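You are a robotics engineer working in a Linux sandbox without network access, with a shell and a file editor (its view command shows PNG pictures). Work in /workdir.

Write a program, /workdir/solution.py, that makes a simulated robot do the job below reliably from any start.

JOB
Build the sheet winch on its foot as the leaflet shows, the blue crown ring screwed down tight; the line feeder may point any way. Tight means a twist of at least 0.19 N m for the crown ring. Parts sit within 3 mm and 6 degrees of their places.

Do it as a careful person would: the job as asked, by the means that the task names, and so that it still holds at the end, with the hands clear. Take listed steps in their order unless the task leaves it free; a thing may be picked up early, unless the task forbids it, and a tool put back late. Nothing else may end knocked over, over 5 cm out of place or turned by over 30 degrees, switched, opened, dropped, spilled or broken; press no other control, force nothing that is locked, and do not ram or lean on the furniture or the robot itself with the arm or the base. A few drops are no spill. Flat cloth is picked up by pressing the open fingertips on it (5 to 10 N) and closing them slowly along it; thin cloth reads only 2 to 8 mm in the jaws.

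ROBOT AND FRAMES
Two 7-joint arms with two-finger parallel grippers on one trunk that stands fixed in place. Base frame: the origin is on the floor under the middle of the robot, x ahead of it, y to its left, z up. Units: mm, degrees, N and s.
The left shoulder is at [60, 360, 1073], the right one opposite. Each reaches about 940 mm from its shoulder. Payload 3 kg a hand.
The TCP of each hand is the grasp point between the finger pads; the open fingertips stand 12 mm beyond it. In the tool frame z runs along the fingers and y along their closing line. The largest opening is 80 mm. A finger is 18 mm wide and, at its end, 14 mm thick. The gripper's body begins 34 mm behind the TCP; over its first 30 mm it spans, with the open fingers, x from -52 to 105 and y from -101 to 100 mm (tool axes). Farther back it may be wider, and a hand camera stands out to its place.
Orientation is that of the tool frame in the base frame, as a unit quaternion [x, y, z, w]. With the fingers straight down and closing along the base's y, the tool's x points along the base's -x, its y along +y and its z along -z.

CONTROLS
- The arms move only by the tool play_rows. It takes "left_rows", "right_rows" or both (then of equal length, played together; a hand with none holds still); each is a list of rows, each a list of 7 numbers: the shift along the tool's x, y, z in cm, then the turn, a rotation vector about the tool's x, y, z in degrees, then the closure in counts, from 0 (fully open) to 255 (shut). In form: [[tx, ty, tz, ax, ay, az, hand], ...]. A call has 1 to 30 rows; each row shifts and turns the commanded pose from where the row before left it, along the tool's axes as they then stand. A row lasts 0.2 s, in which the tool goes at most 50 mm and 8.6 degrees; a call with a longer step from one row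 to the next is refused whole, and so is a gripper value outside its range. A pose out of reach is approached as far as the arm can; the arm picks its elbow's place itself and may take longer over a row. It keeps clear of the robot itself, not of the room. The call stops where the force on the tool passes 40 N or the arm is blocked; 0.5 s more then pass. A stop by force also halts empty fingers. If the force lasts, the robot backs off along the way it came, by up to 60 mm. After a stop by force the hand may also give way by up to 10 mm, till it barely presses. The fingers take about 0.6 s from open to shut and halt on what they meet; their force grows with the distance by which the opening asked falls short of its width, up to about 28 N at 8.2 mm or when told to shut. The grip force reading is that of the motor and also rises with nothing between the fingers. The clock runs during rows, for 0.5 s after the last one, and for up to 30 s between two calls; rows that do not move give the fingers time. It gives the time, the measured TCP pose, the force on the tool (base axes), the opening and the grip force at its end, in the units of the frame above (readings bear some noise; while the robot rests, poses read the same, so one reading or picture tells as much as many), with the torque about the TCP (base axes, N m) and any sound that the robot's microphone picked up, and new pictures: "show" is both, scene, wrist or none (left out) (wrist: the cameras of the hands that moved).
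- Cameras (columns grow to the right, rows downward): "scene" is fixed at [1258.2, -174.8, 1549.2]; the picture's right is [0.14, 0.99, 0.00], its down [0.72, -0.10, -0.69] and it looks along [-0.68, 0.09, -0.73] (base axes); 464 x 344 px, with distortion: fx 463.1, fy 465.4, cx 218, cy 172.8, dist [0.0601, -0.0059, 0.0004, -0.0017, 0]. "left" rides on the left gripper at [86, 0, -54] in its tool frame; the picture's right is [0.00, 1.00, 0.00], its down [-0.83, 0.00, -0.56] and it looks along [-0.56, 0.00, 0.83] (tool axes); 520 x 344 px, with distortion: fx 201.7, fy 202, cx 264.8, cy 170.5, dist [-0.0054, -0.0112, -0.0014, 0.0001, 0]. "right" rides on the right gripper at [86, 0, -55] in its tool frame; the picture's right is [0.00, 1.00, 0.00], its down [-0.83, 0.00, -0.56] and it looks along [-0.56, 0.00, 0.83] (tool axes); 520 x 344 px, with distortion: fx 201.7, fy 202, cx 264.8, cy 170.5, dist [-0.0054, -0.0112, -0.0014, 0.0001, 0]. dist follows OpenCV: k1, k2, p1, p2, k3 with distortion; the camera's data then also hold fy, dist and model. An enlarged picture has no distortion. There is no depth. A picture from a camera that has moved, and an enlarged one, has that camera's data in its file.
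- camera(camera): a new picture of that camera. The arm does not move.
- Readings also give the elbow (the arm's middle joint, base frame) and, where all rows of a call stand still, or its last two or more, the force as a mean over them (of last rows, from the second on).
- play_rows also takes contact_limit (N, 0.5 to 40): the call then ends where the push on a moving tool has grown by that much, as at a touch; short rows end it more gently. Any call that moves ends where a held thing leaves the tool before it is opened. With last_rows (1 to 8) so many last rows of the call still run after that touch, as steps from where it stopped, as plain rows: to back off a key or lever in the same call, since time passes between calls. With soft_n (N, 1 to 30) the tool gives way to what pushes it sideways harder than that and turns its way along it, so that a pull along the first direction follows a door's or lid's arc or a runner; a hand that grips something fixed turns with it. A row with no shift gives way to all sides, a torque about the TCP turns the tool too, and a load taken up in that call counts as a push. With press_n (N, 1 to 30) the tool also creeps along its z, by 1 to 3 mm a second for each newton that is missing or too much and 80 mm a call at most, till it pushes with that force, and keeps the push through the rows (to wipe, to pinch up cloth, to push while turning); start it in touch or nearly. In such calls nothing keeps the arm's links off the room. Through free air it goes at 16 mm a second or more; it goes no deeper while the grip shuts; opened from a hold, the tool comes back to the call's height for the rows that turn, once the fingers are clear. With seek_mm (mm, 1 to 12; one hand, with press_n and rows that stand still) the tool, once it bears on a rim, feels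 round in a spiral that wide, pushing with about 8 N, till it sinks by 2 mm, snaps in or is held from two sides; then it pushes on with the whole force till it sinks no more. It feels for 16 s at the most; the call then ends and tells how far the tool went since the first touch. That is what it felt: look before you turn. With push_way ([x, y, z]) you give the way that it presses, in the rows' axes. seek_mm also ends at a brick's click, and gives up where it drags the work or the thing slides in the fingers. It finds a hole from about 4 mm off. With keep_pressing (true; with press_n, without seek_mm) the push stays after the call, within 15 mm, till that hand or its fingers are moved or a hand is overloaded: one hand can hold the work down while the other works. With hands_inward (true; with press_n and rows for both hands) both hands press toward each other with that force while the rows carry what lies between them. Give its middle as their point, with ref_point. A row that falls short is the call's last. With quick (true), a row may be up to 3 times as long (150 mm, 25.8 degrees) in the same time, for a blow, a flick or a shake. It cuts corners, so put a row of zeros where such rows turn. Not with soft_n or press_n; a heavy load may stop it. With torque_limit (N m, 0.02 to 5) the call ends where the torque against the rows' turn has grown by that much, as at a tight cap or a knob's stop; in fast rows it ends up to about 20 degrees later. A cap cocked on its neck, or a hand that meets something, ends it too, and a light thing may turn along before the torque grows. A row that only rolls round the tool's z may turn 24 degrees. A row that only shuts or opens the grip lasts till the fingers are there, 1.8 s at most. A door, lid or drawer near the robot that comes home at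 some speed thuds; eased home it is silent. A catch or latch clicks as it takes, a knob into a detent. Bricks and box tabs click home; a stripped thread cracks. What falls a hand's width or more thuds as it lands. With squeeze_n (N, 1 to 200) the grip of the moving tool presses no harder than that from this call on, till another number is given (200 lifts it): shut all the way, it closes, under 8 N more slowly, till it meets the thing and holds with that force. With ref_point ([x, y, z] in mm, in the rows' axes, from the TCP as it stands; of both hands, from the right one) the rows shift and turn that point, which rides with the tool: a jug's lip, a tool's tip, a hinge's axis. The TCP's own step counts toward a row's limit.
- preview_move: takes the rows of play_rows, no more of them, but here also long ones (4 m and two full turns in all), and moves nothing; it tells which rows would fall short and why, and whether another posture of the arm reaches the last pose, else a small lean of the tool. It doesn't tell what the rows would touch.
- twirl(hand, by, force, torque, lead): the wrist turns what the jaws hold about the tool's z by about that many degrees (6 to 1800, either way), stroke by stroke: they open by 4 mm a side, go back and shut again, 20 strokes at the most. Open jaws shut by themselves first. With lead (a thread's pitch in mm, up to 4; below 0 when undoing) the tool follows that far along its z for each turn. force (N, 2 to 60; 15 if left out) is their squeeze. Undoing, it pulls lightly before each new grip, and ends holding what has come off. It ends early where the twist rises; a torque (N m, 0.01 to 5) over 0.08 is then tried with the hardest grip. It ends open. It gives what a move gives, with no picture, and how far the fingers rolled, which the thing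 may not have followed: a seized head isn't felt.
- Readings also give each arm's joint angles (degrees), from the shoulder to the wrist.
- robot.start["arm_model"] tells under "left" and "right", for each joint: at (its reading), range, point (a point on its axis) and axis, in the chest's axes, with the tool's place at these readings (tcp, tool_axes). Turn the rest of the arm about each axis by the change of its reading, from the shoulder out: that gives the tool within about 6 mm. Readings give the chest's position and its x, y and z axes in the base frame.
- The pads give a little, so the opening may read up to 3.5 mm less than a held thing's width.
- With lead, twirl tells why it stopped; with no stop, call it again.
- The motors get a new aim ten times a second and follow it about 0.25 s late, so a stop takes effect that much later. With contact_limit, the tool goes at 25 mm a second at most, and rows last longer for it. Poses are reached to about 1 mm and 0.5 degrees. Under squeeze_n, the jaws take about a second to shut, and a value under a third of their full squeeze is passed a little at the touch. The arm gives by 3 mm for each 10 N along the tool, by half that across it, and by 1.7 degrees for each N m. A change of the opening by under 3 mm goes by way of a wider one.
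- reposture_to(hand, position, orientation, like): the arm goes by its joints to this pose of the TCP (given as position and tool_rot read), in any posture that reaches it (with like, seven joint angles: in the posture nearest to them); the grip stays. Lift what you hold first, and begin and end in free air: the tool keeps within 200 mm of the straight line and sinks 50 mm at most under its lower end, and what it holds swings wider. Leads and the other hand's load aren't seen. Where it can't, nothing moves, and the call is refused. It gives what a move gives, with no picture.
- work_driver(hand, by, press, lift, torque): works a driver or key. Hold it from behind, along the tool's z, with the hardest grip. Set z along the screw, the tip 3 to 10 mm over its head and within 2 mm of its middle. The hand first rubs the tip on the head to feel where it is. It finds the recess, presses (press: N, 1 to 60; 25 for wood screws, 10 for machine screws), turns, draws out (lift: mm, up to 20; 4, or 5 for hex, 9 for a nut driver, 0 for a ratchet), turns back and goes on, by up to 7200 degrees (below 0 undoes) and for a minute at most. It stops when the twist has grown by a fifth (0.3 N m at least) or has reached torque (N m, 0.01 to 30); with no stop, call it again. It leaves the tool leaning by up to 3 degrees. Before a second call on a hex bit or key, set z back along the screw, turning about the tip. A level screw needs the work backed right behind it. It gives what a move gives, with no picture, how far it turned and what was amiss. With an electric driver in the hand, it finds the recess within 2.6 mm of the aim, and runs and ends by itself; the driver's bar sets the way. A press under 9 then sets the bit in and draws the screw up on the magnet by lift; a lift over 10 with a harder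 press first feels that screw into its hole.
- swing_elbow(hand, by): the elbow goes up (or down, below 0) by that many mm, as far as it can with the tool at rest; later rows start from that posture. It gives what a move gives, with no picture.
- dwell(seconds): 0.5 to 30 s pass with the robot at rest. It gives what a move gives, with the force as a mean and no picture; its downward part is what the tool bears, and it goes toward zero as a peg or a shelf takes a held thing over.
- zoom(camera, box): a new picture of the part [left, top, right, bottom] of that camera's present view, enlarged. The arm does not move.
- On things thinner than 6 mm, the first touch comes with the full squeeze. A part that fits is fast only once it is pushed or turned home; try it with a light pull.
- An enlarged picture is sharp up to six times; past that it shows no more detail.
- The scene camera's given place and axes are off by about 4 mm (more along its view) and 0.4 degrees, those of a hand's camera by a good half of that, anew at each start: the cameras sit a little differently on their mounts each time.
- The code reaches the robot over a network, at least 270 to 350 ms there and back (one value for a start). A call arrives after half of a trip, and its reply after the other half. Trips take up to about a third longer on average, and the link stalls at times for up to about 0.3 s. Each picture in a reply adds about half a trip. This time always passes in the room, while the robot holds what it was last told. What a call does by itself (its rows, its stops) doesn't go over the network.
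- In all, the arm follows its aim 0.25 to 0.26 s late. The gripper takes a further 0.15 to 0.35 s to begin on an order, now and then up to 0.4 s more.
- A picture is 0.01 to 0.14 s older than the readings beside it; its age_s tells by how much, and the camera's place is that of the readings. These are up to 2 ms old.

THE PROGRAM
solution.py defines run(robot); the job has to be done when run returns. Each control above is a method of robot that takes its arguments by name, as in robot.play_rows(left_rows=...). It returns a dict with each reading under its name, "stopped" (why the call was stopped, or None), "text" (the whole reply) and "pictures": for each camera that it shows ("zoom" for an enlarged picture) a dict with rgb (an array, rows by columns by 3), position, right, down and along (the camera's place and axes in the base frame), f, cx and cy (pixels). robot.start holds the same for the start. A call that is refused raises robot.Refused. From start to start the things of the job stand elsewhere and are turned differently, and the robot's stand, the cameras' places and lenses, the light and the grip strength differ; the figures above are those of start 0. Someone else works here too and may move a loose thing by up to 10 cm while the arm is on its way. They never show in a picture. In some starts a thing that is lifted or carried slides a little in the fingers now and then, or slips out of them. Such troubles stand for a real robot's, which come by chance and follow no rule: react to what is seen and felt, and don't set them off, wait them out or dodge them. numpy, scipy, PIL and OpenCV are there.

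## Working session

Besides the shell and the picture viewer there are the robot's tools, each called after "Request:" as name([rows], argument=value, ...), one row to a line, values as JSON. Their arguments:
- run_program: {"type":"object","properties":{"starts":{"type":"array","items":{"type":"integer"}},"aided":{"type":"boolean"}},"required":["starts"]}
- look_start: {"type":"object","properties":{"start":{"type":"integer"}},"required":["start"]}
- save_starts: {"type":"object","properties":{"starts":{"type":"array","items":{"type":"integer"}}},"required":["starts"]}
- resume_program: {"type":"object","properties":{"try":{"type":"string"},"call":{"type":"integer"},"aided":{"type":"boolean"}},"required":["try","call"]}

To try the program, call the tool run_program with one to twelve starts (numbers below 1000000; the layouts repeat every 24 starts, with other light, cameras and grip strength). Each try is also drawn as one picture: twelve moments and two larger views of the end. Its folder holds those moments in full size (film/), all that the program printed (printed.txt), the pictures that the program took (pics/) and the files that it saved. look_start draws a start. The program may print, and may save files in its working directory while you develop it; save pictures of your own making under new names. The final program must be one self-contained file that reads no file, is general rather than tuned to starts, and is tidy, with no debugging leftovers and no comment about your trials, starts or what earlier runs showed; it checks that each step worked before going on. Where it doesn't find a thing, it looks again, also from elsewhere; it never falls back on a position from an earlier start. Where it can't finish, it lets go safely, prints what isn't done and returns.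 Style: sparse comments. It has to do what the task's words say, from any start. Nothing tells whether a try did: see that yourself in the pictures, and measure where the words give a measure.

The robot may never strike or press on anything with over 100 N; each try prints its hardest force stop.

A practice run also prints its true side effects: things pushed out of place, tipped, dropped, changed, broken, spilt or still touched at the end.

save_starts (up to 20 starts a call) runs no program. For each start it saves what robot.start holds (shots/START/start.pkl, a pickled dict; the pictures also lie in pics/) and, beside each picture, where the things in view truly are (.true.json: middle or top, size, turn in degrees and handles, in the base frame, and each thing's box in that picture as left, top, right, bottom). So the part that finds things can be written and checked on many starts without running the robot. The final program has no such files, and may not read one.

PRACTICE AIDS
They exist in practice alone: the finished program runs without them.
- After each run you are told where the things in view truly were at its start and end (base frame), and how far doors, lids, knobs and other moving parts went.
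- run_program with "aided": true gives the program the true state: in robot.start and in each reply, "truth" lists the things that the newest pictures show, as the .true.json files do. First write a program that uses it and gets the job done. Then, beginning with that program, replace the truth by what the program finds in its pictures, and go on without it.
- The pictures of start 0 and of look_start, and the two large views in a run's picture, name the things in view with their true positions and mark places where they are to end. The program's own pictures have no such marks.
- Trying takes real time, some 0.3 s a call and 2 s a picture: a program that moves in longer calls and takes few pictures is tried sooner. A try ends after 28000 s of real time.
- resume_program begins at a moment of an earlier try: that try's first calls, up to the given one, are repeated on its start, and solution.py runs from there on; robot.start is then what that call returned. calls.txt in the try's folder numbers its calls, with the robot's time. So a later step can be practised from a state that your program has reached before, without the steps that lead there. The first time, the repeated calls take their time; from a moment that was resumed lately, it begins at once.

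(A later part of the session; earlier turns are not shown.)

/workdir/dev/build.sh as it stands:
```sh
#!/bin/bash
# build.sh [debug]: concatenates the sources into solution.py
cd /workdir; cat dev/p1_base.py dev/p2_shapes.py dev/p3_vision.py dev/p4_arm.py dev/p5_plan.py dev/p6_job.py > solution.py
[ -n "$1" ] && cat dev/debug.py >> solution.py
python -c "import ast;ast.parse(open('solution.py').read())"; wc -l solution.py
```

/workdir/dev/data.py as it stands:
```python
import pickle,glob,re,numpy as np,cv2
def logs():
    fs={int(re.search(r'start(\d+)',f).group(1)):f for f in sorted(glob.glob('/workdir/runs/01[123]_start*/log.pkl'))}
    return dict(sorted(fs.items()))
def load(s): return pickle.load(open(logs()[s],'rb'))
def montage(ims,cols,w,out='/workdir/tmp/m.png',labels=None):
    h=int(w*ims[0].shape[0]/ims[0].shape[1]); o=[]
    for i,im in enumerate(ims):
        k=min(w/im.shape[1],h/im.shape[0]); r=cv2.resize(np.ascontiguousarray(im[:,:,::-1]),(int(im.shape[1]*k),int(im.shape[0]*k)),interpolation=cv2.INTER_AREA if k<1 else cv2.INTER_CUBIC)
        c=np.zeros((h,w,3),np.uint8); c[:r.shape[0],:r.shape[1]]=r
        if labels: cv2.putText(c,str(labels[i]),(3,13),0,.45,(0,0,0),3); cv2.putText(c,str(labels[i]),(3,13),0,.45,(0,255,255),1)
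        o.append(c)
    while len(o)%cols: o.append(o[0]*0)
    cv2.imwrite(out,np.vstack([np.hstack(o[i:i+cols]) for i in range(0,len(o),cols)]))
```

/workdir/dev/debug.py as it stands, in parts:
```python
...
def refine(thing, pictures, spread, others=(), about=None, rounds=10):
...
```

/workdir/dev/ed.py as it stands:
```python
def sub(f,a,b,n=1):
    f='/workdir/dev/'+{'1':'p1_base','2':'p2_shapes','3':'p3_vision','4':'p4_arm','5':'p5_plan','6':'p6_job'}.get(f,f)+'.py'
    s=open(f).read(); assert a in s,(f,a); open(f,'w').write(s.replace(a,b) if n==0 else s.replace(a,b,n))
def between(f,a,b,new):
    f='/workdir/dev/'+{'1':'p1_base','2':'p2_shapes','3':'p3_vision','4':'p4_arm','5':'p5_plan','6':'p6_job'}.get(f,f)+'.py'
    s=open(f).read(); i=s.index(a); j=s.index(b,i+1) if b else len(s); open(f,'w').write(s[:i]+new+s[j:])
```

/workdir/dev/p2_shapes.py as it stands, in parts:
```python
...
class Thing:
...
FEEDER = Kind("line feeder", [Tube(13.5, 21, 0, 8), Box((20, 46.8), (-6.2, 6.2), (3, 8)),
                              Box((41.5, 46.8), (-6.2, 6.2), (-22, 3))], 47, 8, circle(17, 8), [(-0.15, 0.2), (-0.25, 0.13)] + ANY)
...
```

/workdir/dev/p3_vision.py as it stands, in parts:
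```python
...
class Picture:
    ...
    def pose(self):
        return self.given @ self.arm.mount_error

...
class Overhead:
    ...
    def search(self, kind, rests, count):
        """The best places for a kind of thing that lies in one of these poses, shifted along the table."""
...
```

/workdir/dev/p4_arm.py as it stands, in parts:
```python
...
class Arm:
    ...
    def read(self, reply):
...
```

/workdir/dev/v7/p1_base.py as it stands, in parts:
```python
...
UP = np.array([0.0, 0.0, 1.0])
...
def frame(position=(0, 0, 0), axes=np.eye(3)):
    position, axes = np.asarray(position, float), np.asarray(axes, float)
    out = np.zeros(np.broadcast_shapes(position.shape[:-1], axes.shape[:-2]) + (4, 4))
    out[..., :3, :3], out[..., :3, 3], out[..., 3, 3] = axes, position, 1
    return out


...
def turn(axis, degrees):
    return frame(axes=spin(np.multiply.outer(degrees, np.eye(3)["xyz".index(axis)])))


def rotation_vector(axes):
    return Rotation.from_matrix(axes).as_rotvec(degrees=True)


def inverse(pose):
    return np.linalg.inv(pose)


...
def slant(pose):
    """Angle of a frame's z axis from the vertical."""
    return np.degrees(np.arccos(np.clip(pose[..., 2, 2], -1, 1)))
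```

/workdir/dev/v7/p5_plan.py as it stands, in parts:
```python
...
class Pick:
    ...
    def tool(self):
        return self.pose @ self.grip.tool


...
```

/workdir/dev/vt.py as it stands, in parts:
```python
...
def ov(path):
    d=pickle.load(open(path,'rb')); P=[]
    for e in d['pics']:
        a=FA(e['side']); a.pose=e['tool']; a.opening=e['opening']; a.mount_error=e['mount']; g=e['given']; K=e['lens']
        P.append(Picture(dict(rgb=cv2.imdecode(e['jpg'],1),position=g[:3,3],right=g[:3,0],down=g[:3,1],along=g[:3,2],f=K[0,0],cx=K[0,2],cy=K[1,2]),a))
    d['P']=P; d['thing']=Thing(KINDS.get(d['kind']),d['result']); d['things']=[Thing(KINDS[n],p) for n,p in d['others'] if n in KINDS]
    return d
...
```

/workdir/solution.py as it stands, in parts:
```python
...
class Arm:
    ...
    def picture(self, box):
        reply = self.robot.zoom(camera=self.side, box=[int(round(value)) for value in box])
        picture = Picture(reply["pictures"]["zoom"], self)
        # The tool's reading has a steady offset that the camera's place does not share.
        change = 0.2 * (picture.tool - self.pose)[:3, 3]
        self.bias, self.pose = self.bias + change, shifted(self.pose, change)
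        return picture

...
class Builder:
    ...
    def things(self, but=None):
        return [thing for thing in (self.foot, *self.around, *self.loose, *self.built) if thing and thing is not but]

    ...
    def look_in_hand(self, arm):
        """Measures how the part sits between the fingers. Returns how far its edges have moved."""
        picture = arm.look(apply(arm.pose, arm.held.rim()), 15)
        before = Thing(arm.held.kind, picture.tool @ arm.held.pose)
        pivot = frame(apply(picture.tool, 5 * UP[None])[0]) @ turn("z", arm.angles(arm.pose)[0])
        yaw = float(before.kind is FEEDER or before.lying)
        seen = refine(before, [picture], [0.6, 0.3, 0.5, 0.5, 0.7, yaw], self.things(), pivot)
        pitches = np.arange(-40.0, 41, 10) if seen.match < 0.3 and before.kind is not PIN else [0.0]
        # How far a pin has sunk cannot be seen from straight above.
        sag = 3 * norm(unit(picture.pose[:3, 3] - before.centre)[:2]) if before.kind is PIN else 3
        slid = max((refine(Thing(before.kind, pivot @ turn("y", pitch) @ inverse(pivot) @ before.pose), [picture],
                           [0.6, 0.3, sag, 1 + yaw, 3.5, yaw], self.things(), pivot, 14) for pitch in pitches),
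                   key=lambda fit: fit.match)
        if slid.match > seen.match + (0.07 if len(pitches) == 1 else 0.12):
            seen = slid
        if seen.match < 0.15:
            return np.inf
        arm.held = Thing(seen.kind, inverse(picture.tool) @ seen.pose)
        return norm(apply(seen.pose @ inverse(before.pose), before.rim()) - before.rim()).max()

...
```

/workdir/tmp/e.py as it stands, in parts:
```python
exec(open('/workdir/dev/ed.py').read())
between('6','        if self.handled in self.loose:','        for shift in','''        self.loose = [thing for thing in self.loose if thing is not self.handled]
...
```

View /workdir/tmp/m.png

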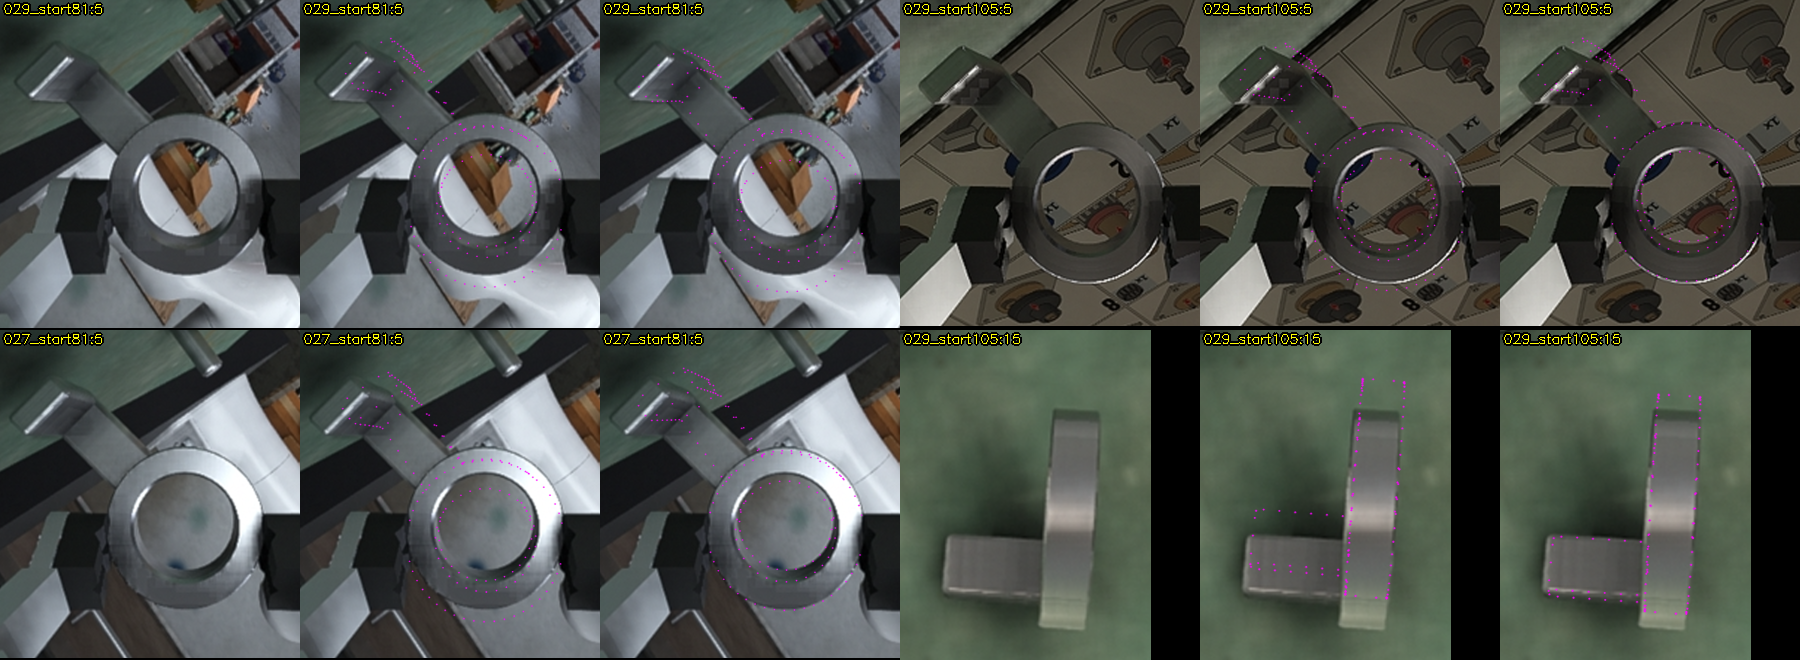

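```bash
cd /workdir && cat > dev/t50.py <<'E'
exec(open('/workdir/dev/vt.py').read())
import re,glob,os
for f in sorted(glob.glob('/workdir/runs/02[4-9]_start*/log.txt')):
    L=open(f).read().split('\n')
    for i,l in enumerate(L):
        if '> look_in_hand' in l and 'line feeder' in L[i+1]:
            n=int(re.search(r'ov(\d+)',L[i+1]).group(1)); path=f[:-7]+'ov%03d.pkl'%n
            if not os.path.exists(path): continue
            ms=[]
            for k in L[i+1:i+14]:
                if '~ ov' in k: ms.append(float(re.search(r' m(-?\d\.\d+)',k).group(1)))
                else: break
            d=ov(path); p=d['P'][0]; p.holding=True; before=Thing(FEEDER,d['start']); pivot=p.tool@frame(5*UP)
            pit=np.arange(-40.,41,10) if ms[0]<.3 else [0.]
            s=max((refine(Thing(FEEDER,pivot@turn('y',a)@inverse(pivot)@before.pose),[p],[2,0.4,2,4,3.5,4],d['things'],pivot,14) for a in pit),key=lambda t:t.match)
            rel=inverse(pivot)@s.pose@inverse(before.pose)@pivot
            print(f.split('/')[3],n,'tilt %.0f'%slant(before.pose),ms[0],max(ms[1:]),'-> %.2f'%s.match,rel[:3,3].round(1),rotation_vector(rel[:3,:3]).round(0),'*' if s.match>ms[0]+.07 else '')
E
python dev/t50.py
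```

```text
024_start24 55 tilt 0 0.43 0.43 -> 0.43 [-0.9 -0.   0.3] [0. 1. 1.] 
024_start25 34 tilt 19 0.57 0.57 -> 0.57 [-0.5 -0.   0.1] [ 0. -1.  1.] 
024_start27 66 tilt 0 0.53 0.54 -> 0.54 [ 0.3 -0.1 -0.2] [1. 1. 0.] 
024_start30 32 tilt 19 0.64 0.65 -> 0.65 [-1.9  0.3  1.6] [ 1.  2. -1.] 
024_start30 62 tilt 0 0.4 0.39 -> 0.39 [-0.  -0.5  0. ] [ 0. -0.  2.] 
024_start31 45 tilt 0 0.52 0.53 -> 0.53 [-0.7 -0.1 -1. ] [ 0.  1. -1.] 
024_start32 73 tilt 0 0.59 0.59 -> 0.59 [ 1.7 -0.1 -0.5] [ 0.  1. -3.] 
024_start33 5 tilt 90 0.35 0.44 -> 0.51 [1.8 0.2 1.5] [ 5. -1. -8.] *
024_start33 7 tilt 89 0.49 0.53 -> 0.53 [0.5 0.5 0.2] [ 3. -2. -1.] 
024_start33 76 tilt 0 0.42 0.42 -> 0.42 [-2.  -0.3  1.5] [-1.  2. -1.] 
024_start34 51 tilt 0 0.6 0.61 -> 0.62 [1.3 0.5 2.3] [ 2. -4.  3.] 
024_start35 83 tilt 90 0.4 0.41 -> 0.41 [ 0.3 -0.7 -1.5] [-1.  4. -2.] 
024_start35 91 tilt 180 0.51 0.52 -> 0.52 [-0.  -0.1  0.7] [-1. -1. -1.] 
024_start35 97 tilt 90 0.45 0.48 -> 0.48 [-0.5  0.1 -0.2] [2. 1. 3.] 
024_start35 103 tilt 0 0.35 0.35 -> 0.34 [-2.7  0.2  2.5] [0. 1. 2.] 
025_start41 5 tilt 20 0.63 0.63 -> 0.63 [ 0.2 -0.2 -1. ] [ 0. -0. -0.] 
025_start42 8 tilt 20 0.46 0.46 -> 0.46 [-1.6 -0.4 -1.1] [ 1. -1. -3.] 
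025_start42 10 tilt 20 0.45 0.46 -> 0.46 [-0.8 -0.2  0.7] [-1. -0. -1.] 
025_start43 8 tilt 20 0.38 0.45 -> 0.45 [-0.8  0.4  0.7] [-1.  0. -1.] 
026_start39 21 tilt 19 0.31 0.33 -> 0.36 [1.6 0.8 0.1] [-2.  3. -7.] 
026_start39 70 tilt 0 0.6 0.6 -> 0.60 [ 0.3 -0.  -0.5] [-0. -0.  0.] 
026_start42 8 tilt 20 0.47 0.47 -> 0.47 [-0.5 -0.9 -1. ] [-1.  0. -1.] 
026_start42 78 tilt 90 0.38 0.44 -> 0.44 [ 1.3 -0.5  1.3] [-2. -2.  1.] 
026_start42 84 tilt 0 0.43 0.49 -> 0.49 [0.7 0.2 2.5] [-0.  9. -2.] 
026_start50 18 tilt 0 0.57 0.57 -> 0.57 [ 0.2 -0.2 -0.4] [ 0.  0. -0.] 
026_start53 49 tilt 179 0.6 0.61 -> 0.61 [-0.7  0.6  1. ] [-1.  1. -1.] 
026_start53 55 tilt 90 0.51 0.51 -> 0.51 [ 0.1 -0.2 -0.7] [-0.  0. -1.] 
027_start72 44 tilt 1 0.43 0.43 -> 0.43 [-0.6  0.4 -0.3] [0. 1. 1.] 
027_start75 48 tilt 0 0.42 0.42 -> 0.42 [ 0.8 -0.5 -0.9] [-0.  1.  0.] 
027_start77 45 tilt 180 0.45 0.42 -> 0.39 [-1.8  0.  -1.5] [ 1.  4. -1.] 
027_start77 51 tilt 90 0.13 0.43 -> 0.44 [ 0.4 -0.5 -1.2] [ 0. 24.  0.] *
027_start77 61 tilt 90 0.42 0.42 -> 0.42 [-1.4  0.3  1.2] [-0.  0. -1.] 
027_start77 67 tilt 0 0.67 0.67 -> 0.68 [0.2 0.1 0.3] [-0. -1.  2.] 
027_start78 21 tilt 20 0.68 0.69 -> 0.69 [-1.8  0.3  1.6] [ 0.  2. -0.] 
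027_start78 56 tilt 90 0.49 0.49 -> 0.50 [ 0.  -0.1 -0.6] [-0.  1. -1.] 
027_start78 62 tilt 0 0.35 0.35 -> 0.37 [-3.9 -0.2  2.9] [-0.  2. -0.] 
027_start81 5 tilt 90 0.18 0.27 -> 0.42 [ 2.4 -0.2  1.9] [ 6. -0. -9.] *
027_start81 67 tilt 0 0.63 0.64 -> 0.64 [0.  0.4 0.3] [ 2. -0.  2.] 
027_start82 60 tilt 0 0.48 0.48 -> 0.48 [-0.8  0.2  0.3] [ 0. -0. -1.] 
027_start83 47 tilt 0 0.46 0.49 -> 0.49 [ 1.4  0.1 -0.4] [0. 3. 1.] 
027_start85 57 tilt 0 0.5 0.5 -> 0.50 [0.9 0.2 0.3] [ 1.  0. -1.] 
027_start86 56 tilt 0 0.5 0.5 -> 0.50 [-2.  -0.1  0.4] [-2.  1. -0.] 
027_start88 48 tilt 1 0.66 0.66 -> 0.66 [ 0.1 -0.5 -0.7] [-1. -1. -0.] 
027_start89 8 tilt 20 0.46 0.46 -> 0.47 [-0.  -0.  -0.2] [1. 2. 4.] 
027_start89 64 tilt 1 0.53 0.53 -> 0.53 [-0.2 -0.3  0.4] [-1. -0. -1.] 
027_start91 5 tilt 19 0.48 0.48 -> 0.48 [-0.1  0.2 -0.1] [-1.  1.  1.] 
027_start91 53 tilt 0 0.57 0.57 -> 0.57 [ 1.1 -0.1 -0.8] [0. 2. 1.] 
029_start100 45 tilt 0 0.34 0.34 -> 0.34 [-1.   0.3  0.1] [1. 0. 2.] 
029_start101 52 tilt 180 0.44 0.45 -> 0.45 [ 3.7  0.2 -5.8] [1. 2. 2.] 
029_start101 58 tilt 90 0.49 0.49 -> 0.49 [ 0.5 -0.1 -0.3] [-1.  1. -0.] 
029_start101 64 tilt 0 0.63 0.63 -> 0.63 [-0.4 -0.2  0.4] [-1. -1.  1.] 
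029_start103 45 tilt 0 0.63 0.63 -> 0.63 [ 0.8  0.1 -0.4] [0. 1. 2.] 
029_start104 58 tilt 0 0.4 0.4 -> 0.41 [ 0.8 -1.  -0.5] [-0.  3. -3.] 
029_start104 60 tilt 2 0.41 0.41 -> 0.41 [ 0.9  0.2 -1.3] [-2. -1. -0.] 
029_start105 5 tilt 90 0.23 0.35 -> 0.37 [2.2 0.5 0.6] [ 4.  3. -5.] *
029_start105 59 tilt 0 0.42 0.42 -> 0.42 [ 0.1 -0.1 -1.2] [-0. -0.  0.] 
029_start108 45 tilt 0 0.49 0.48 -> 0.49 [-2.  -0.2  0.3] [-1.  1.  3.] 
029_start111 5 tilt 20 0.3 0.47 -> 0.39 [ 1.3 -0.5 -0.4] [5. 3. 3.] *
029_start111 15 tilt 20 0.29 0.41 -> 0.43 [2.  0.8 2. ] [-4.  1. -7.] *
029_start111 79 tilt 0 0.58 0.58 -> 0.58 [ 0.1 -0.1 -0.3] [-0. -0. -1.] 
029_start114 8 tilt 20 0.56 0.56 -> 0.56 [ 0.1  0.2 -0.6] [-1. -1. -0.] 
029_start114 54 tilt 0 0.4 0.4 -> 0.40 [-1.5 -0.1 -0.3] [ 0.  1. -1.] 
029_start72 45 tilt 1 0.42 0.42 -> 0.42 [-0.5  0.3  0.3] [-0.  0.  1.] 
029_start81 5 tilt 90 0.08 0.27 -> 0.42 [3.  0.5 1.8] [ 9. -0. -7.] *
029_start81 15 tilt 179 0.54 0.56 -> 0.58 [1.8 0.5 0.7] [ 1. -6. -4.] 
029_start81 62 tilt 90 0.48 0.49 -> 0.49 [ 1.5 -0.5 -1.7] [1. 1. 1.] 
029_start81 68 tilt 1 0.38 0.38 -> 0.39 [-1.  -0.3  0.1] [-1. -1. -2.] 
029_start97 49 tilt 0 0.62 0.62 -> 0.62 [ 0.2  0.1 -0.9] [ 0. -0.  0.] 
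029_start98 52 tilt 1 0.39 0.51 -> 0.51 [ 0.3 -0.2 -0.2] [-0. -9.  1.] *
029_start98 54 tilt 1 0.48 0.48 -> 0.48 [-1.2  0.   1.1] [-0. -1.  0.] 
```

```bash
cd /workdir && python - <<'E'
exec(open('/workdir/dev/ed.py').read())
sub('6','''        slid = max((refine(Thing(before.kind, pivot @ turn("y", pitch) @ inverse(pivot) @ before.pose), [picture],
                           [0.6, 0.3, sag, 1 + yaw, 3.5, yaw], self.things(), pivot, 14) for pitch in pitches),
                   key=lambda fit: fit.match)
''','''        spread = [0.6, 0.3, sag, 1 + yaw, 3.5, yaw]
        if before.kind is FEEDER:
            pivot, spread = picture.tool @ frame(5 * UP), [2, 0.4, 2, 4, 3.5, 5]
        slid = max((refine(Thing(before.kind, pivot @ turn("y", pitch) @ inverse(pivot) @ before.pose), [picture],
                           spread, self.things(), pivot, 14) for pitch in pitches), key=lambda fit: fit.match)
''')
E
bash dev/build.sh; python -m pyflakes solution.py 2>&1 | head; grep -n "#" solution.py | grep -v "# ---" | cut -c1-170; mkdir -p dev/v9; cp dev/p*.py dev/v9/
```

```text
1730 solution.py
python3.13: No module named pyflakes
295:# The second box of the leaflet is its dark picture of the winch from above.
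299:# Heights of the bench, the foot's plate, the parts block and the foot's flange.
431:        # Teeth make a poor circle, so less is asked of a gear.
718:# Balls of the forearm: share of the way from the wrist to the elbow, offset along the wrist's axis, radius.
876:        # The tool's reading has a steady offset that the camera's place does not share.
1151:# Each part with its seat in the foot's frame: the offset from the post and the height of its underside.
1396:        # A single view of a shiny rod on its side tells less than the three that it was found in.
1423:        # How far a pin has sunk cannot be seen from straight above.
1471:        # A shaft that binds deep in its bore rights itself and slides home once it is let go.
1562:                # The top of a bare pin and the rim of the flange can pass for the circles of a gear.
```

Request:
run_program(starts=[20,21,22,23,121,124,125,126,130,133,135,139])

```text
start 20: the program ran to its end; ended at 1106 s after 658 calls; force stops 0; side effects: none; picture: runs/030_start20/film.png
truly, at the start (base frame, mm): gear pin middle [403.0, 200.0, 738.0], turned -115.0 degrees; winch gear middle [421.0, 49.0, 732.0], turned 63.0 degrees; roller cage middle [339.0, -25.0, 736.0], turned 15.0 degrees; gear pin middle [524.0, -65.0, 738.0], turned 83.0 degrees; winch gear middle [314.0, 44.0, 732.0], turned -169.0 degrees; roller cage middle [540.0, 173.0, 736.0], turned 62.0 degrees; thrust ring middle [447.0, 125.0, 729.0], turned 35.0 degrees; bearing spacer middle [638.0, 176.0, 730.0], turned -87.0 degrees; winch drum middle [821.0, 40.0, 765.0], turned 170.0 degrees; tailing jaw middle [897.0, -130.0, 739.0], turned 80.0 degrees; line feeder middle [686.0, 80.0, 754.0], turned 111.0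 degrees; drive shaft middle [586.0, -124.0, 799.0], turned 2.0 degrees; crown ring middle [794.0, -102.0, 734.0], turned 17.0 degrees; leaflet middle [620.0, 325.0, 858.0], turned -1.0 degrees; winch parts block middle [576.0, -124.0, 748.0], turned 2.0 degrees
truly, at the end (base frame, mm): gear pin middle [573.0, 50.0, 750.0], turned -163.0 degrees; winch gear middle [572.0, 50.0, 754.0], turned -165.0 degrees; roller cage middle [611.0, 50.0, 785.0], turned -3.0 degrees; gear pin middle [647.0, 50.0, 751.0], turned 62.0 degrees; winch gear middle [648.0, 50.0, 754.0], turned -151.0 degrees; roller cage middle [611.0, 50.0, 817.0], turned 1.0 degrees; thrust ring middle [610.0, 50.0, 770.0], turned 61.0 degrees; bearing spacer middle [611.0, 50.0, 801.0], turned -129.0 degrees; winch drum middle [611.0, 50.0, 789.0], turned 111.0 degrees; tailing jaw middle [611.0, 50.0, 842.0], turned 89.0 degrees; line feeder middle [686.0, 80.0, 754.0], turned 111.0 degrees; drive shaft middle [586.0, -124.0, 799.0], turned 2.0 degrees; crown ring middle [794.0, -102.0, 734.0], turned 17.0 degrees
Not done: line feeder, drive shaft, crown ring, tightening the crown ring. Last trouble: the line feeder is not in sight

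start 21: the program ran to its end; ended at 1175 s after 597 calls; force stops 0; side effects: none; picture: runs/030_start21/film.png
truly, at the start (base frame, mm): gear pin middle [410.0, 104.0, 738.0], turned -37.0 degrees; winch gear middle [469.0, -28.0, 732.0], turned -73.0 degrees; roller cage middle [679.0, 241.0, 736.0], turned -129.0 degrees; gear pin middle [466.0, -106.0, 738.0], turned -59.0 degrees; winch gear middle [509.0, 39.0, 732.0], turned 140.0 degrees; roller cage middle [379.0, -23.0, 736.0], turned -59.0 degrees; thrust ring middle [597.0, 240.0, 729.0], turned 70.0 degrees; bearing spacer middle [490.0, 144.0, 730.0], turned -59.0 degrees; winch drum middle [819.0, 209.0, 765.0], turned 99.0 degrees; tailing jaw middle [823.0, 58.0, 739.0], turned 165.0 degrees; line feeder middle [498.0, 141.0, 730.0], turned 162.0 degrees; drive shaft middle [662.0, -67.0, 799.0], turned 2.0 degrees; crown ring middle [822.0, -37.0, 734.0], turned 100.0 degrees; winch parts block middle [652.0, -68.0, 748.0], turned 2.0 degrees; leaflet middle [620.0, 400.0, 858.0], turned -2.0 degrees
truly, at the end (base frame, mm): gear pin middle [697.0, 101.0, 751.0], turned 143.0 degrees; winch gear middle [696.0, 101.0, 754.0], turned -119.0 degrees; roller cage middle [660.0, 100.0, 817.0], turned -87.0 degrees; gear pin middle [623.0, 100.0, 750.0], turned 3.0 degrees; winch gear middle [622.0, 100.0, 754.0], turned -90.0 degrees; roller cage middle [660.0, 100.0, 785.0], turned -59.0 degrees; thrust ring middle [660.0, 101.0, 770.0], turned 53.0 degrees; bearing spacer middle [659.0, 100.0, 801.0], turned -61.0 degrees; winch drum middle [660.0, 100.0, 789.0], turned 98.0 degrees; tailing jaw middle [659.0, 101.0, 842.0], turned 177.0 degrees; line feeder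 middle [647.0, 100.0, 849.0], turned 179.0 degrees; drive shaft middle [660.0, 101.0, 817.0], turned 24.0 degrees; crown ring middle [660.0, 100.0, 875.0], turned 99.0 degrees

start 22: the program ran to its end; ended at 884 s after 445 calls; force stops 0; side effects: none; picture: runs/030_start22/film.png
truly, at the start (base frame, mm): gear pin middle [370.0, 247.0, 738.0], turned 98.0 degrees; winch gear middle [320.0, 13.0, 732.0], turned -175.0 degrees; roller cage middle [387.0, -38.0, 736.0], turned -57.0 degrees; gear pin middle [651.0, 191.0, 738.0], turned 40.0 degrees; winch gear middle [467.0, 63.0, 732.0], turned -29.0 degrees; roller cage middle [382.0, 117.0, 736.0], turned -145.0 degrees; thrust ring middle [552.0, 170.0, 729.0], turned 37.0 degrees; bearing spacer middle [459.0, 153.0, 730.0], turned -114.0 degrees; winch drum middle [802.0, 151.0, 765.0], turned -7.0 degrees; tailing jaw middle [834.0, -12.0, 739.0], turned -161.0 degrees; line feeder middle [472.0, -45.0, 730.0], turned 86.0 degrees; drive shaft middle [635.0, -127.0, 799.0], turned 2.0 degrees; crown ring middle [901.0, -122.0, 734.0], turned 6.0 degrees; leaflet middle [643.0, 363.0, 858.0], turned -7.0 degrees; winch parts block middle [625.0, -127.0, 748.0], turned 2.0 degrees
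truly, at the end (base frame, mm): gear pin middle [573.0, 51.0, 751.0], turned 31.0 degrees; winch gear middle [573.0, 51.0, 754.0], turned 95.0 degrees; roller cage middle [610.0, 51.0, 785.0], turned -63.0 degrees; winch gear middle [647.0, 50.0, 754.0], turned 63.0 degrees; roller cage middle [610.0, 50.0, 817.0], turned -145.0 degrees; thrust ring middle [610.0, 50.0, 770.0], turned -24.0 degrees; bearing spacer middle [610.0, 51.0, 801.0], turned -121.0 degrees; winch drum middle [610.0, 51.0, 789.0], turned -1.0 degrees; tailing jaw middle [610.0, 50.0, 842.0], turned -163.0 degrees; line feeder middle [612.0, 63.0, 849.0], turned 84.0 degrees; drive shaft middle [610.0, 49.0, 817.0], turned 6.0 degrees; crown ring middle [610.0, 50.0, 875.0], turned 7.0 degrees

start 23: the program ran to its end; ended at 899 s after 442 calls; force stops 0; side effects: none; picture: runs/030_start23/film.png
truly, at the start (base frame, mm): gear pin middle [283.0, -63.0, 738.0], turned -32.0 degrees; winch gear middle [505.0, 153.0, 732.0], turned 21.0 degrees; roller cage middle [423.0, 180.0, 736.0], turned 61.0 degrees; gear pin middle [616.0, -41.0, 738.0], turned 134.0 degrees; winch gear middle [298.0, -151.0, 732.0], turned 56.0 degrees; roller cage middle [379.0, 86.0, 736.0], turned -50.0 degrees; thrust ring middle [414.0, -134.0, 729.0], turned -63.0 degrees; bearing spacer middle [378.0, -55.0, 730.0], turned 63.0 degrees; winch drum middle [770.0, 114.0, 765.0], turned -22.0 degrees; tailing jaw middle [615.0, 205.0, 739.0], turned -45.0 degrees; line feeder middle [460.0, -4.0, 730.0], turned -118.0 degrees; drive shaft middle [593.0, -130.0, 799.0], turned -9.0 degrees; crown ring middle [874.0, -102.0, 734.0], turned 2.0 degrees; winch parts block middle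 [583.0, -128.0, 748.0], turned -9.0 degrees; leaflet middle [559.0, 387.0, 858.0], turned 1.0 degrees
truly, at the end (base frame, mm): gear pin middle [573.0, 50.0, 750.0], turned -158.0 degrees; winch gear middle [648.0, 50.0, 754.0], turned 48.0 degrees; roller cage middle [610.0, 50.0, 785.0], turned 64.0 degrees; gear pin middle [648.0, 50.0, 751.0], turned 95.0 degrees; winch gear middle [573.0, 50.0, 754.0], turned -33.0 degrees; roller cage middle [610.0, 50.0, 817.0], turned -44.0 degrees; thrust ring middle [610.0, 50.0, 770.0], turned -63.0 degrees; bearing spacer middle [610.0, 50.0, 801.0], turned 62.0 degrees; winch drum middle [610.0, 50.0, 789.0], turned 14.0 degrees; tailing jaw middle [611.0, 50.0, 842.0], turned -51.0 degrees; line feeder middle [598.0, 45.0, 849.0], turned -155.0 degrees; drive shaft middle [609.0, 50.0, 817.0], turned -8.0 degrees; crown ring middle [610.0, 50.0, 875.0], turned -1.0 degrees

start 121: the program ran to its end; ended at 755 s after 382 calls; force stops 0; side effects: none; picture: runs/030_start121/film.png
truly, at the start (base frame, mm): gear pin middle [477.0, 104.0, 738.0], turned 142.0 degrees; winch gear middle [382.0, -172.0, 732.0], turned -87.0 degrees; roller cage middle [544.0, 197.0, 736.0], turned -58.0 degrees; gear pin middle [775.0, 7.0, 738.0], turned 56.0 degrees; winch gear middle [326.0, 87.0, 732.0], turned -115.0 degrees; roller cage middle [417.0, -22.0, 736.0], turned 158.0 degrees; thrust ring middle [339.0, -30.0, 729.0], turned -115.0 degrees; bearing spacer middle [415.0, 80.0, 730.0], turned -138.0 degrees; winch drum middle [813.0, 149.0, 765.0], turned -97.0 degrees; tailing jaw middle [838.0, -3.0, 739.0], turned 5.0 degrees; line feeder middle [469.0, -54.0, 730.0], turned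 -146.0 degrees; drive shaft middle [578.0, -123.0, 799.0], turned -4.0 degrees; crown ring middle [750.0, -91.0, 734.0], turned 94.0 degrees; leaflet middle [629.0, 354.0, 858.0], turned -4.0 degrees; winch parts block middle [568.0, -123.0, 748.0], turned -4.0 degrees
truly, at the end (base frame, mm): gear pin middle [647.0, 50.0, 750.0], turned 178.0 degrees; winch gear middle [574.0, 51.0, 754.0], turned 48.0 degrees; roller cage middle [610.0, 50.0, 785.0], turned -63.0 degrees; winch gear middle [648.0, 50.0, 754.0], turned -160.0 degrees; roller cage middle [610.0, 50.0, 817.0], turned 158.0 degrees; thrust ring middle [610.0, 50.0, 770.0], turned -117.0 degrees; bearing spacer middle [610.0, 50.0, 801.0], turned -137.0 degrees; winch drum middle [609.0, 50.0, 789.0], turned -59.0 degrees; tailing jaw middle [610.0, 50.0, 842.0], turned 9.0 degrees; line feeder middle [599.0, 43.0, 849.0], turned -143.0 degrees; drive shaft middle [610.0, 50.0, 817.0], turned -8.0 degrees; crown ring middle [610.0, 50.0, 875.0], turned 94.0 degrees

start 124: the program ran to its end; ended at 797 s after 385 calls; force stops 0; side effects: none; picture: runs/030_start124/film.png
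truly, at the start (base frame, mm): gear pin middle [408.0, 48.0, 738.0], turned 178.0 degrees; winch gear middle [329.0, 90.0, 732.0], turned -40.0 degrees; roller cage middle [427.0, -29.0, 736.0], turned -172.0 degrees; gear pin middle [481.0, -12.0, 738.0], turned 117.0 degrees; winch gear middle [436.0, -125.0, 732.0], turned -100.0 degrees; roller cage middle [457.0, 174.0, 736.0], turned 97.0 degrees; thrust ring middle [543.0, 208.0, 729.0], turned 177.0 degrees; bearing spacer middle [467.0, 51.0, 730.0], turned 119.0 degrees; winch drum middle [813.0, 133.0, 765.0], turned -19.0 degrees; tailing jaw middle [791.0, -123.0, 739.0], turned 4.0 degrees; line feeder middle [643.0, 215.0, 730.0], turned -89.0 degrees; drive shaft middle [614.0, -109.0, 799.0], turned 0.0 degrees; crown ring middle [828.0, -22.0, 734.0], turned 11.0 degrees; winch parts block middle [604.0, -109.0, 748.0], turned 0.0 degrees; leaflet middle [676.0, 367.0, 858.0], turned -2.0 degrees
truly, at the end (base frame, mm): gear pin middle [647.0, 50.0, 750.0], turned -88.0 degrees; winch gear middle [574.0, 50.0, 754.0], turned -129.0 degrees; roller cage middle [610.0, 50.0, 785.0], turned -169.0 degrees; gear pin middle [573.0, 50.0, 750.0], turned 179.0 degrees; winch gear middle [647.0, 50.0, 754.0], turned -7.0 degrees; roller cage middle [610.0, 50.0, 817.0], turned 68.0 degrees; thrust ring middle [610.0, 50.0, 770.0], turned 46.0 degrees; bearing spacer middle [610.0, 50.0, 801.0], turned 119.0 degrees; winch drum middle [611.0, 50.0, 789.0], turned -18.0 degrees; tailing jaw middle [610.0, 51.0, 842.0], turned 5.0 degrees; line feeder middle [598.0, 48.0, 849.0], turned -168.0 degrees; drive shaft middle [611.0, 50.0, 817.0], turned 6.0 degrees; crown ring middle [610.0, 50.0, 875.0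], turned 24.0 degrees

start 125: the program ran to its end; ended at 2069 s after 903 calls; force stops 0; side effects: wn shaft on the floor; picture: runs/030_start125/film.png
truly, at the start (base frame, mm): gear pin middle [554.0, 244.0, 738.0], turned 143.0 degrees; winch gear middle [852.0, 222.0, 732.0], turned 97.0 degrees; roller cage middle [747.0, 208.0, 736.0], turned 126.0 degrees; gear pin middle [792.0, 139.0, 738.0], turned 135.0 degrees; winch gear middle [560.0, 164.0, 732.0], turned -118.0 degrees; roller cage middle [604.0, 290.0, 736.0], turned 12.0 degrees; thrust ring middle [662.0, 148.0, 729.0], turned -102.0 degrees; bearing spacer middle [856.0, 300.0, 730.0], turned -155.0 degrees; winch drum middle [822.0, -187.0, 765.0], turned -113.0 degrees; tailing jaw middle [668.0, -206.0, 739.0], turned -86.0 degrees; line feeder middle [620.0, -8.0, 740.0], turned 104.0 degrees; drive shaft middle [572.0, -67.0, 799.0], turned -92.0 degrees; crown ring middle [530.0, -249.0, 734.0], turned -81.0 degrees; pump housing middle [702.0, -385.0, 753.0], turned -90.0 degrees; winch parts block middle [573.0, -57.0, 748.0], turned -92.0 degrees; housing nut middle [590.0, -490.0, 739.0], turned -90.0 degrees
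truly, at the end (base frame, mm): winch gear middle [749.0, 27.0, 754.0], turned -59.0 degrees; roller cage middle [750.0, -10.0, 785.0], turned -167.0 degrees; winch gear middle [751.0, -46.0, 754.0], turned -168.0 degrees; roller cage middle [750.0, -10.0, 817.0], turned -25.0 degrees; thrust ring middle [750.0, -10.0, 770.0], turned -93.0 degrees; bearing spacer middle [750.0, -10.0, 801.0], turned -149.0 degrees; winch drum middle [750.0, -9.0, 789.0], turned -113.0 degrees; tailing jaw middle [749.0, -10.0, 842.0], turned -93.0 degrees; line feeder middle [763.0, -9.0, 849.0], turned 7.0 degrees; drive shaft middle [470.0, 244.0, 9.0], turned -142.0 degrees; crown ring middle [530.0, -249.0, 734.0], turned -81.0 degrees
Not done: drive shaft, crown ring, tightening the crown ring. Last trouble: the drive shaft is not in sight

start 126: the program ran to its end; ended at 872 s after 419 calls; force stops 1, the hardest at 40 N; side effects: none; picture: runs/030_start126/film.png
truly, at the start (base frame, mm): gear pin middle [474.0, 86.0, 738.0], turned 65.0 degrees; winch gear middle [394.0, 23.0, 732.0], turned 53.0 degrees; roller cage middle [497.0, -64.0, 736.0], turned -176.0 degrees; gear pin middle [339.0, 37.0, 738.0], turned 169.0 degrees; winch gear middle [371.0, 104.0, 732.0], turned -60.0 degrees; roller cage middle [387.0, 261.0, 736.0], turned -59.0 degrees; thrust ring middle [536.0, 284.0, 729.0], turned 178.0 degrees; bearing spacer middle [478.0, 135.0, 730.0], turned -104.0 degrees; winch drum middle [812.0, 236.0, 765.0], turned -78.0 degrees; tailing jaw middle [755.0, -9.0, 739.0], turned 21.0 degrees; line feeder middle [545.0, 264.0, 732.0], turned 14.0 degrees; drive shaft middle [571.0, 17.0, 799.0], turned 0.0 degrees; crown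 ring middle [846.0, -30.0, 734.0], turned -84.0 degrees; leaflet middle [606.0, 439.0, 858.0], turned -4.0 degrees; winch parts block middle [561.0, 17.0, 748.0], turned 0.0 degrees
truly, at the end (base frame, mm): gear pin middle [573.0, 150.0, 751.0], turned 92.0 degrees; winch gear middle [574.0, 150.0, 754.0], turned -36.0 degrees; roller cage middle [609.0, 150.0, 785.0], turned 179.0 degrees; gear pin middle [647.0, 151.0, 750.0], turned -101.0 degrees; winch gear middle [647.0, 151.0, 754.0], turned 21.0 degrees; roller cage middle [609.0, 150.0, 817.0], turned -63.0 degrees; thrust ring middle [610.0, 150.0, 770.0], turned 154.0 degrees; bearing spacer middle [610.0, 150.0, 801.0], turned -110.0 degrees; winch drum middle [609.0, 151.0, 789.0], turned -83.0 degrees; tailing jaw middle [610.0, 150.0, 842.0], turned 15.0 degrees; line feeder middle [622.0, 156.0, 849.0], turned 25.0 degrees; drive shaft middle [611.0, 150.0, 817.0], turned 4.0 degrees; crown ring middle [610.0, 150.0, 875.0], turned -84.0 degrees

start 130: the program ran to its end; ended at 1147 s after 564 calls; force stops 0; side effects: none; picture: runs/030_start130/film.png
truly, at the start (base frame, mm): gear pin middle [577.0, -159.0, 738.0], turned -140.0 degrees; winch gear middle [583.0, 164.0, 732.0], turned 86.0 degrees; roller cage middle [775.0, 166.0, 736.0], turned -52.0 degrees; gear pin middle [590.0, 300.0, 738.0], turned 105.0 degrees; winch gear middle [652.0, 247.0, 732.0], turned 41.0 degrees; roller cage middle [779.0, 264.0, 736.0], turned 80.0 degrees; thrust ring middle [873.0, 177.0, 729.0], turned 2.0 degrees; bearing spacer middle [886.0, 103.0, 730.0], turned -55.0 degrees; winch drum middle [822.0, -210.0, 765.0], turned 17.0 degrees; tailing jaw middle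 [650.0, -177.0, 739.0], turned -93.0 degrees; line feeder middle [572.0, -310.0, 730.0], turned 63.0 degrees; drive shaft middle [600.0, -14.0, 799.0], turned -95.0 degrees; crown ring middle [549.0, -246.0, 734.0], turned 103.0 degrees; winch parts block middle [601.0, -4.0, 748.0], turned -95.0 degrees; pump housing middle [702.0, -385.0, 753.0], turned -90.0 degrees; housing nut middle [590.0, -490.0, 739.0], turned -90.0 degrees
truly, at the end (base frame, mm): gear pin middle [750.0, -46.0, 751.0], turned 150.0 degrees; winch gear middle [751.0, -46.0, 754.0], turned 28.0 degrees; roller cage middle [750.0, -10.0, 785.0], turned -89.0 degrees; gear pin middle [750.0, 27.0, 750.0], turned -166.0 degrees; winch gear middle [750.0, 27.0, 754.0], turned -30.0 degrees; roller cage middle [749.0, -10.0, 817.0], turned 50.0 degrees; thrust ring middle [750.0, -10.0, 770.0], turned 38.0 degrees; bearing spacer middle [750.0, -10.0, 801.0], turned 16.0 degrees; winch drum middle [749.0, -9.0, 789.0], turned 16.0 degrees; tailing jaw middle [750.0, -10.0, 842.0], turned -86.0 degrees; line feeder middle [755.0, 1.0, 849.0], turned 67.0 degrees; drive shaft middle [750.0, -11.0, 817.0], turned -42.0 degrees; crown ring middle [750.0, -10.0, 875.0], turned 98.0 degrees

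start 133: the program ran to its end; ended at 790 s after 389 calls; force stops 0; side effects: none; picture: runs/030_start133/film.png
truly, at the start (base frame, mm): gear pin middle [317.0, -64.0, 738.0], turned 34.0 degrees; winch gear middle [366.0, 98.0, 732.0], turned -170.0 degrees; roller cage middle [442.0, -4.0, 736.0], turned 6.0 degrees; gear pin middle [471.0, 38.0, 738.0], turned -1.0 degrees; winch gear middle [375.0, -135.0, 732.0], turned 142.0 degrees; roller cage middle [445.0, 90.0, 736.0], turned -50.0 degrees; thrust ring middle [531.0, 195.0, 729.0], turned 145.0 degrees; bearing spacer middle [341.0, 180.0, 730.0], turned 107.0 degrees; winch drum middle [815.0, 118.0, 765.0], turned 105.0 degrees; tailing jaw middle [797.0, -42.0, 739.0], turned -85.0 degrees; line feeder middle [464.0, -104.0, 739.0], turned 159.0 degrees; drive shaft middle [558.0, -116.0, 799.0], turned -17.0 degrees; crown ring middle [881.0, -132.0, 734.0], turned 53.0 degrees; leaflet middle [501.0, 369.0, 858.0], turned -1.0 degrees; winch parts block middle [549.0, -113.0, 748.0], turned -17.0 degrees
truly, at the end (base frame, mm): gear pin middle [647.0, 51.0, 750.0], turned -12.0 degrees; winch gear middle [647.0, 51.0, 754.0], turned 149.0 degrees; roller cage middle [611.0, 50.0, 785.0], turned 12.0 degrees; gear pin middle [573.0, 51.0, 751.0], turned -76.0 degrees; winch gear middle [572.0, 51.0, 754.0], turned 53.0 degrees; roller cage middle [611.0, 50.0, 817.0], turned -61.0 degrees; thrust ring middle [610.0, 50.0, 770.0], turned 145.0 degrees; bearing spacer middle [610.0, 50.0, 801.0], turned 107.0 degrees; winch drum middle [611.0, 50.0, 789.0], turned 21.0 degrees; tailing jaw middle [611.0, 50.0, 842.0], turned -85.0 degrees; line feeder middle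 [599.0, 56.0, 849.0], turned 154.0 degrees; drive shaft middle [610.0, 50.0, 817.0], turned -19.0 degrees; crown ring middle [610.0, 50.0, 875.0], turned 58.0 degrees

start 135: the program ran to its end; ended at 1002 s after 483 calls; force stops 0; side effects: none; picture: runs/030_start135/film.png
truly, at the start (base frame, mm): gear pin middle [751.0, -142.0, 738.0], turned 22.0 degrees; winch gear middle [567.0, 163.0, 732.0], turned -127.0 degrees; roller cage middle [714.0, 131.0, 736.0], turned 117.0 degrees; gear pin middle [829.0, -143.0, 738.0], turned 98.0 degrees; winch gear middle [616.0, 259.0, 732.0], turned -60.0 degrees; roller cage middle [690.0, 275.0, 736.0], turned -42.0 degrees; thrust ring middle [787.0, 182.0, 729.0], turned 75.0 degrees; bearing spacer middle [880.0, 157.0, 730.0], turned 82.0 degrees; winch drum middle [842.0, -236.0, 765.0], turned -82.0 degrees; tailing jaw middle [673.0, -256.0, 739.0], turned 3.0 degrees; line feeder middle [833.0, 52.0, 736.0], turned 50.0 degrees; drive shaft middle [593.0, -3.0, 799.0], turned -90.0 degrees; crown ring middle [581.0, -244.0, 734.0], turned -64.0 degrees; pump housing middle [702.0, -385.0, 753.0], turned -90.0 degrees; housing nut middle [590.0, -490.0, 739.0], turned -90.0 degrees; winch parts block middle [593.0, 7.0, 748.0], turned -90.0 degrees
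truly, at the end (base frame, mm): gear pin middle [750.0, -47.0, 750.0], turned -29.0 degrees; winch gear middle [751.0, 28.0, 754.0], turned -158.0 degrees; roller cage middle [750.0, -10.0, 817.0], turned 63.0 degrees; winch gear middle [749.0, -47.0, 754.0], turned -21.0 degrees; roller cage middle [750.0, -10.0, 785.0], turned -17.0 degrees; thrust ring middle [750.0, -10.0, 770.0], turned 99.0 degrees; bearing spacer middle [750.0, -10.0, 801.0], turned 82.0 degrees; winch drum middle [750.0, -9.0, 789.0], turned -88.0 degrees; tailing jaw middle [750.0, -10.0, 842.0], turned -4.0 degrees; line feeder middle [737.0, -11.0, 849.0], turned -174.0 degrees; drive shaft middle [750.0, -9.0, 817.0], turned -155.0 degrees; crown ring middle [750.0, -10.0, 875.0], turned -57.0 degrees

start 139: the program ran to its end; ended at 920 s after 470 calls; force stops 0; side effects: none; picture: runs/030_start139/film.png
truly, at the start (base frame, mm): gear pin middle [326.0, 54.0, 738.0], turned 133.0 degrees; winch gear middle [390.0, 187.0, 732.0], turned 125.0 degrees; roller cage middle [627.0, 299.0, 736.0], turned 102.0 degrees; gear pin middle [317.0, 168.0, 738.0], turned 77.0 degrees; winch gear middle [441.0, 301.0, 732.0], turned -112.0 degrees; roller cage middle [411.0, 77.0, 736.0], turned -116.0 degrees; thrust ring middle [541.0, 318.0, 729.0], turned -157.0 degrees; bearing spacer middle [350.0, -63.0, 730.0], turned 61.0 degrees; winch drum middle [826.0, 237.0, 765.0], turned -69.0 degrees; tailing jaw middle [792.0, 81.0, 739.0], turned 23.0 degrees; line feeder middle [658.0, 139.0, 747.0], turned -64.0 degrees; drive shaft middle [542.0, 0.0, 799.0], turned 0.0 degrees; crown ring middle [823.0, -19.0, 734.0], turned 157.0 degrees; winch parts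 block middle [532.0, 0.0, 748.0], turned 0.0 degrees; leaflet middle [574.0, 482.0, 858.0], turned 0.0 degrees
truly, at the end (base frame, mm): gear pin middle [647.0, 150.0, 750.0], turned 88.0 degrees; winch gear middle [573.0, 151.0, 754.0], turned 31.0 degrees; roller cage middle [610.0, 150.0, 817.0], turned -102.0 degrees; gear pin middle [573.0, 150.0, 751.0], turned 22.0 degrees; winch gear middle [647.0, 149.0, 754.0], turned -70.0 degrees; roller cage middle [610.0, 149.0, 785.0], turned -108.0 degrees; thrust ring middle [610.0, 150.0, 770.0], turned -146.0 degrees; bearing spacer middle [610.0, 150.0, 801.0], turned 50.0 degrees; winch drum middle [609.0, 149.0, 789.0], turned -64.0 degrees; tailing jaw middle [610.0, 150.0, 842.0], turned 24.0 degrees; line feeder middle [598.0, 147.0, 849.0], turned -169.0 degrees; drive shaft middle [609.0, 150.0, 817.0], turned -12.0 degrees; crown ring middle [610.0, 150.0, 875.0], turned 156.0 degrees
```

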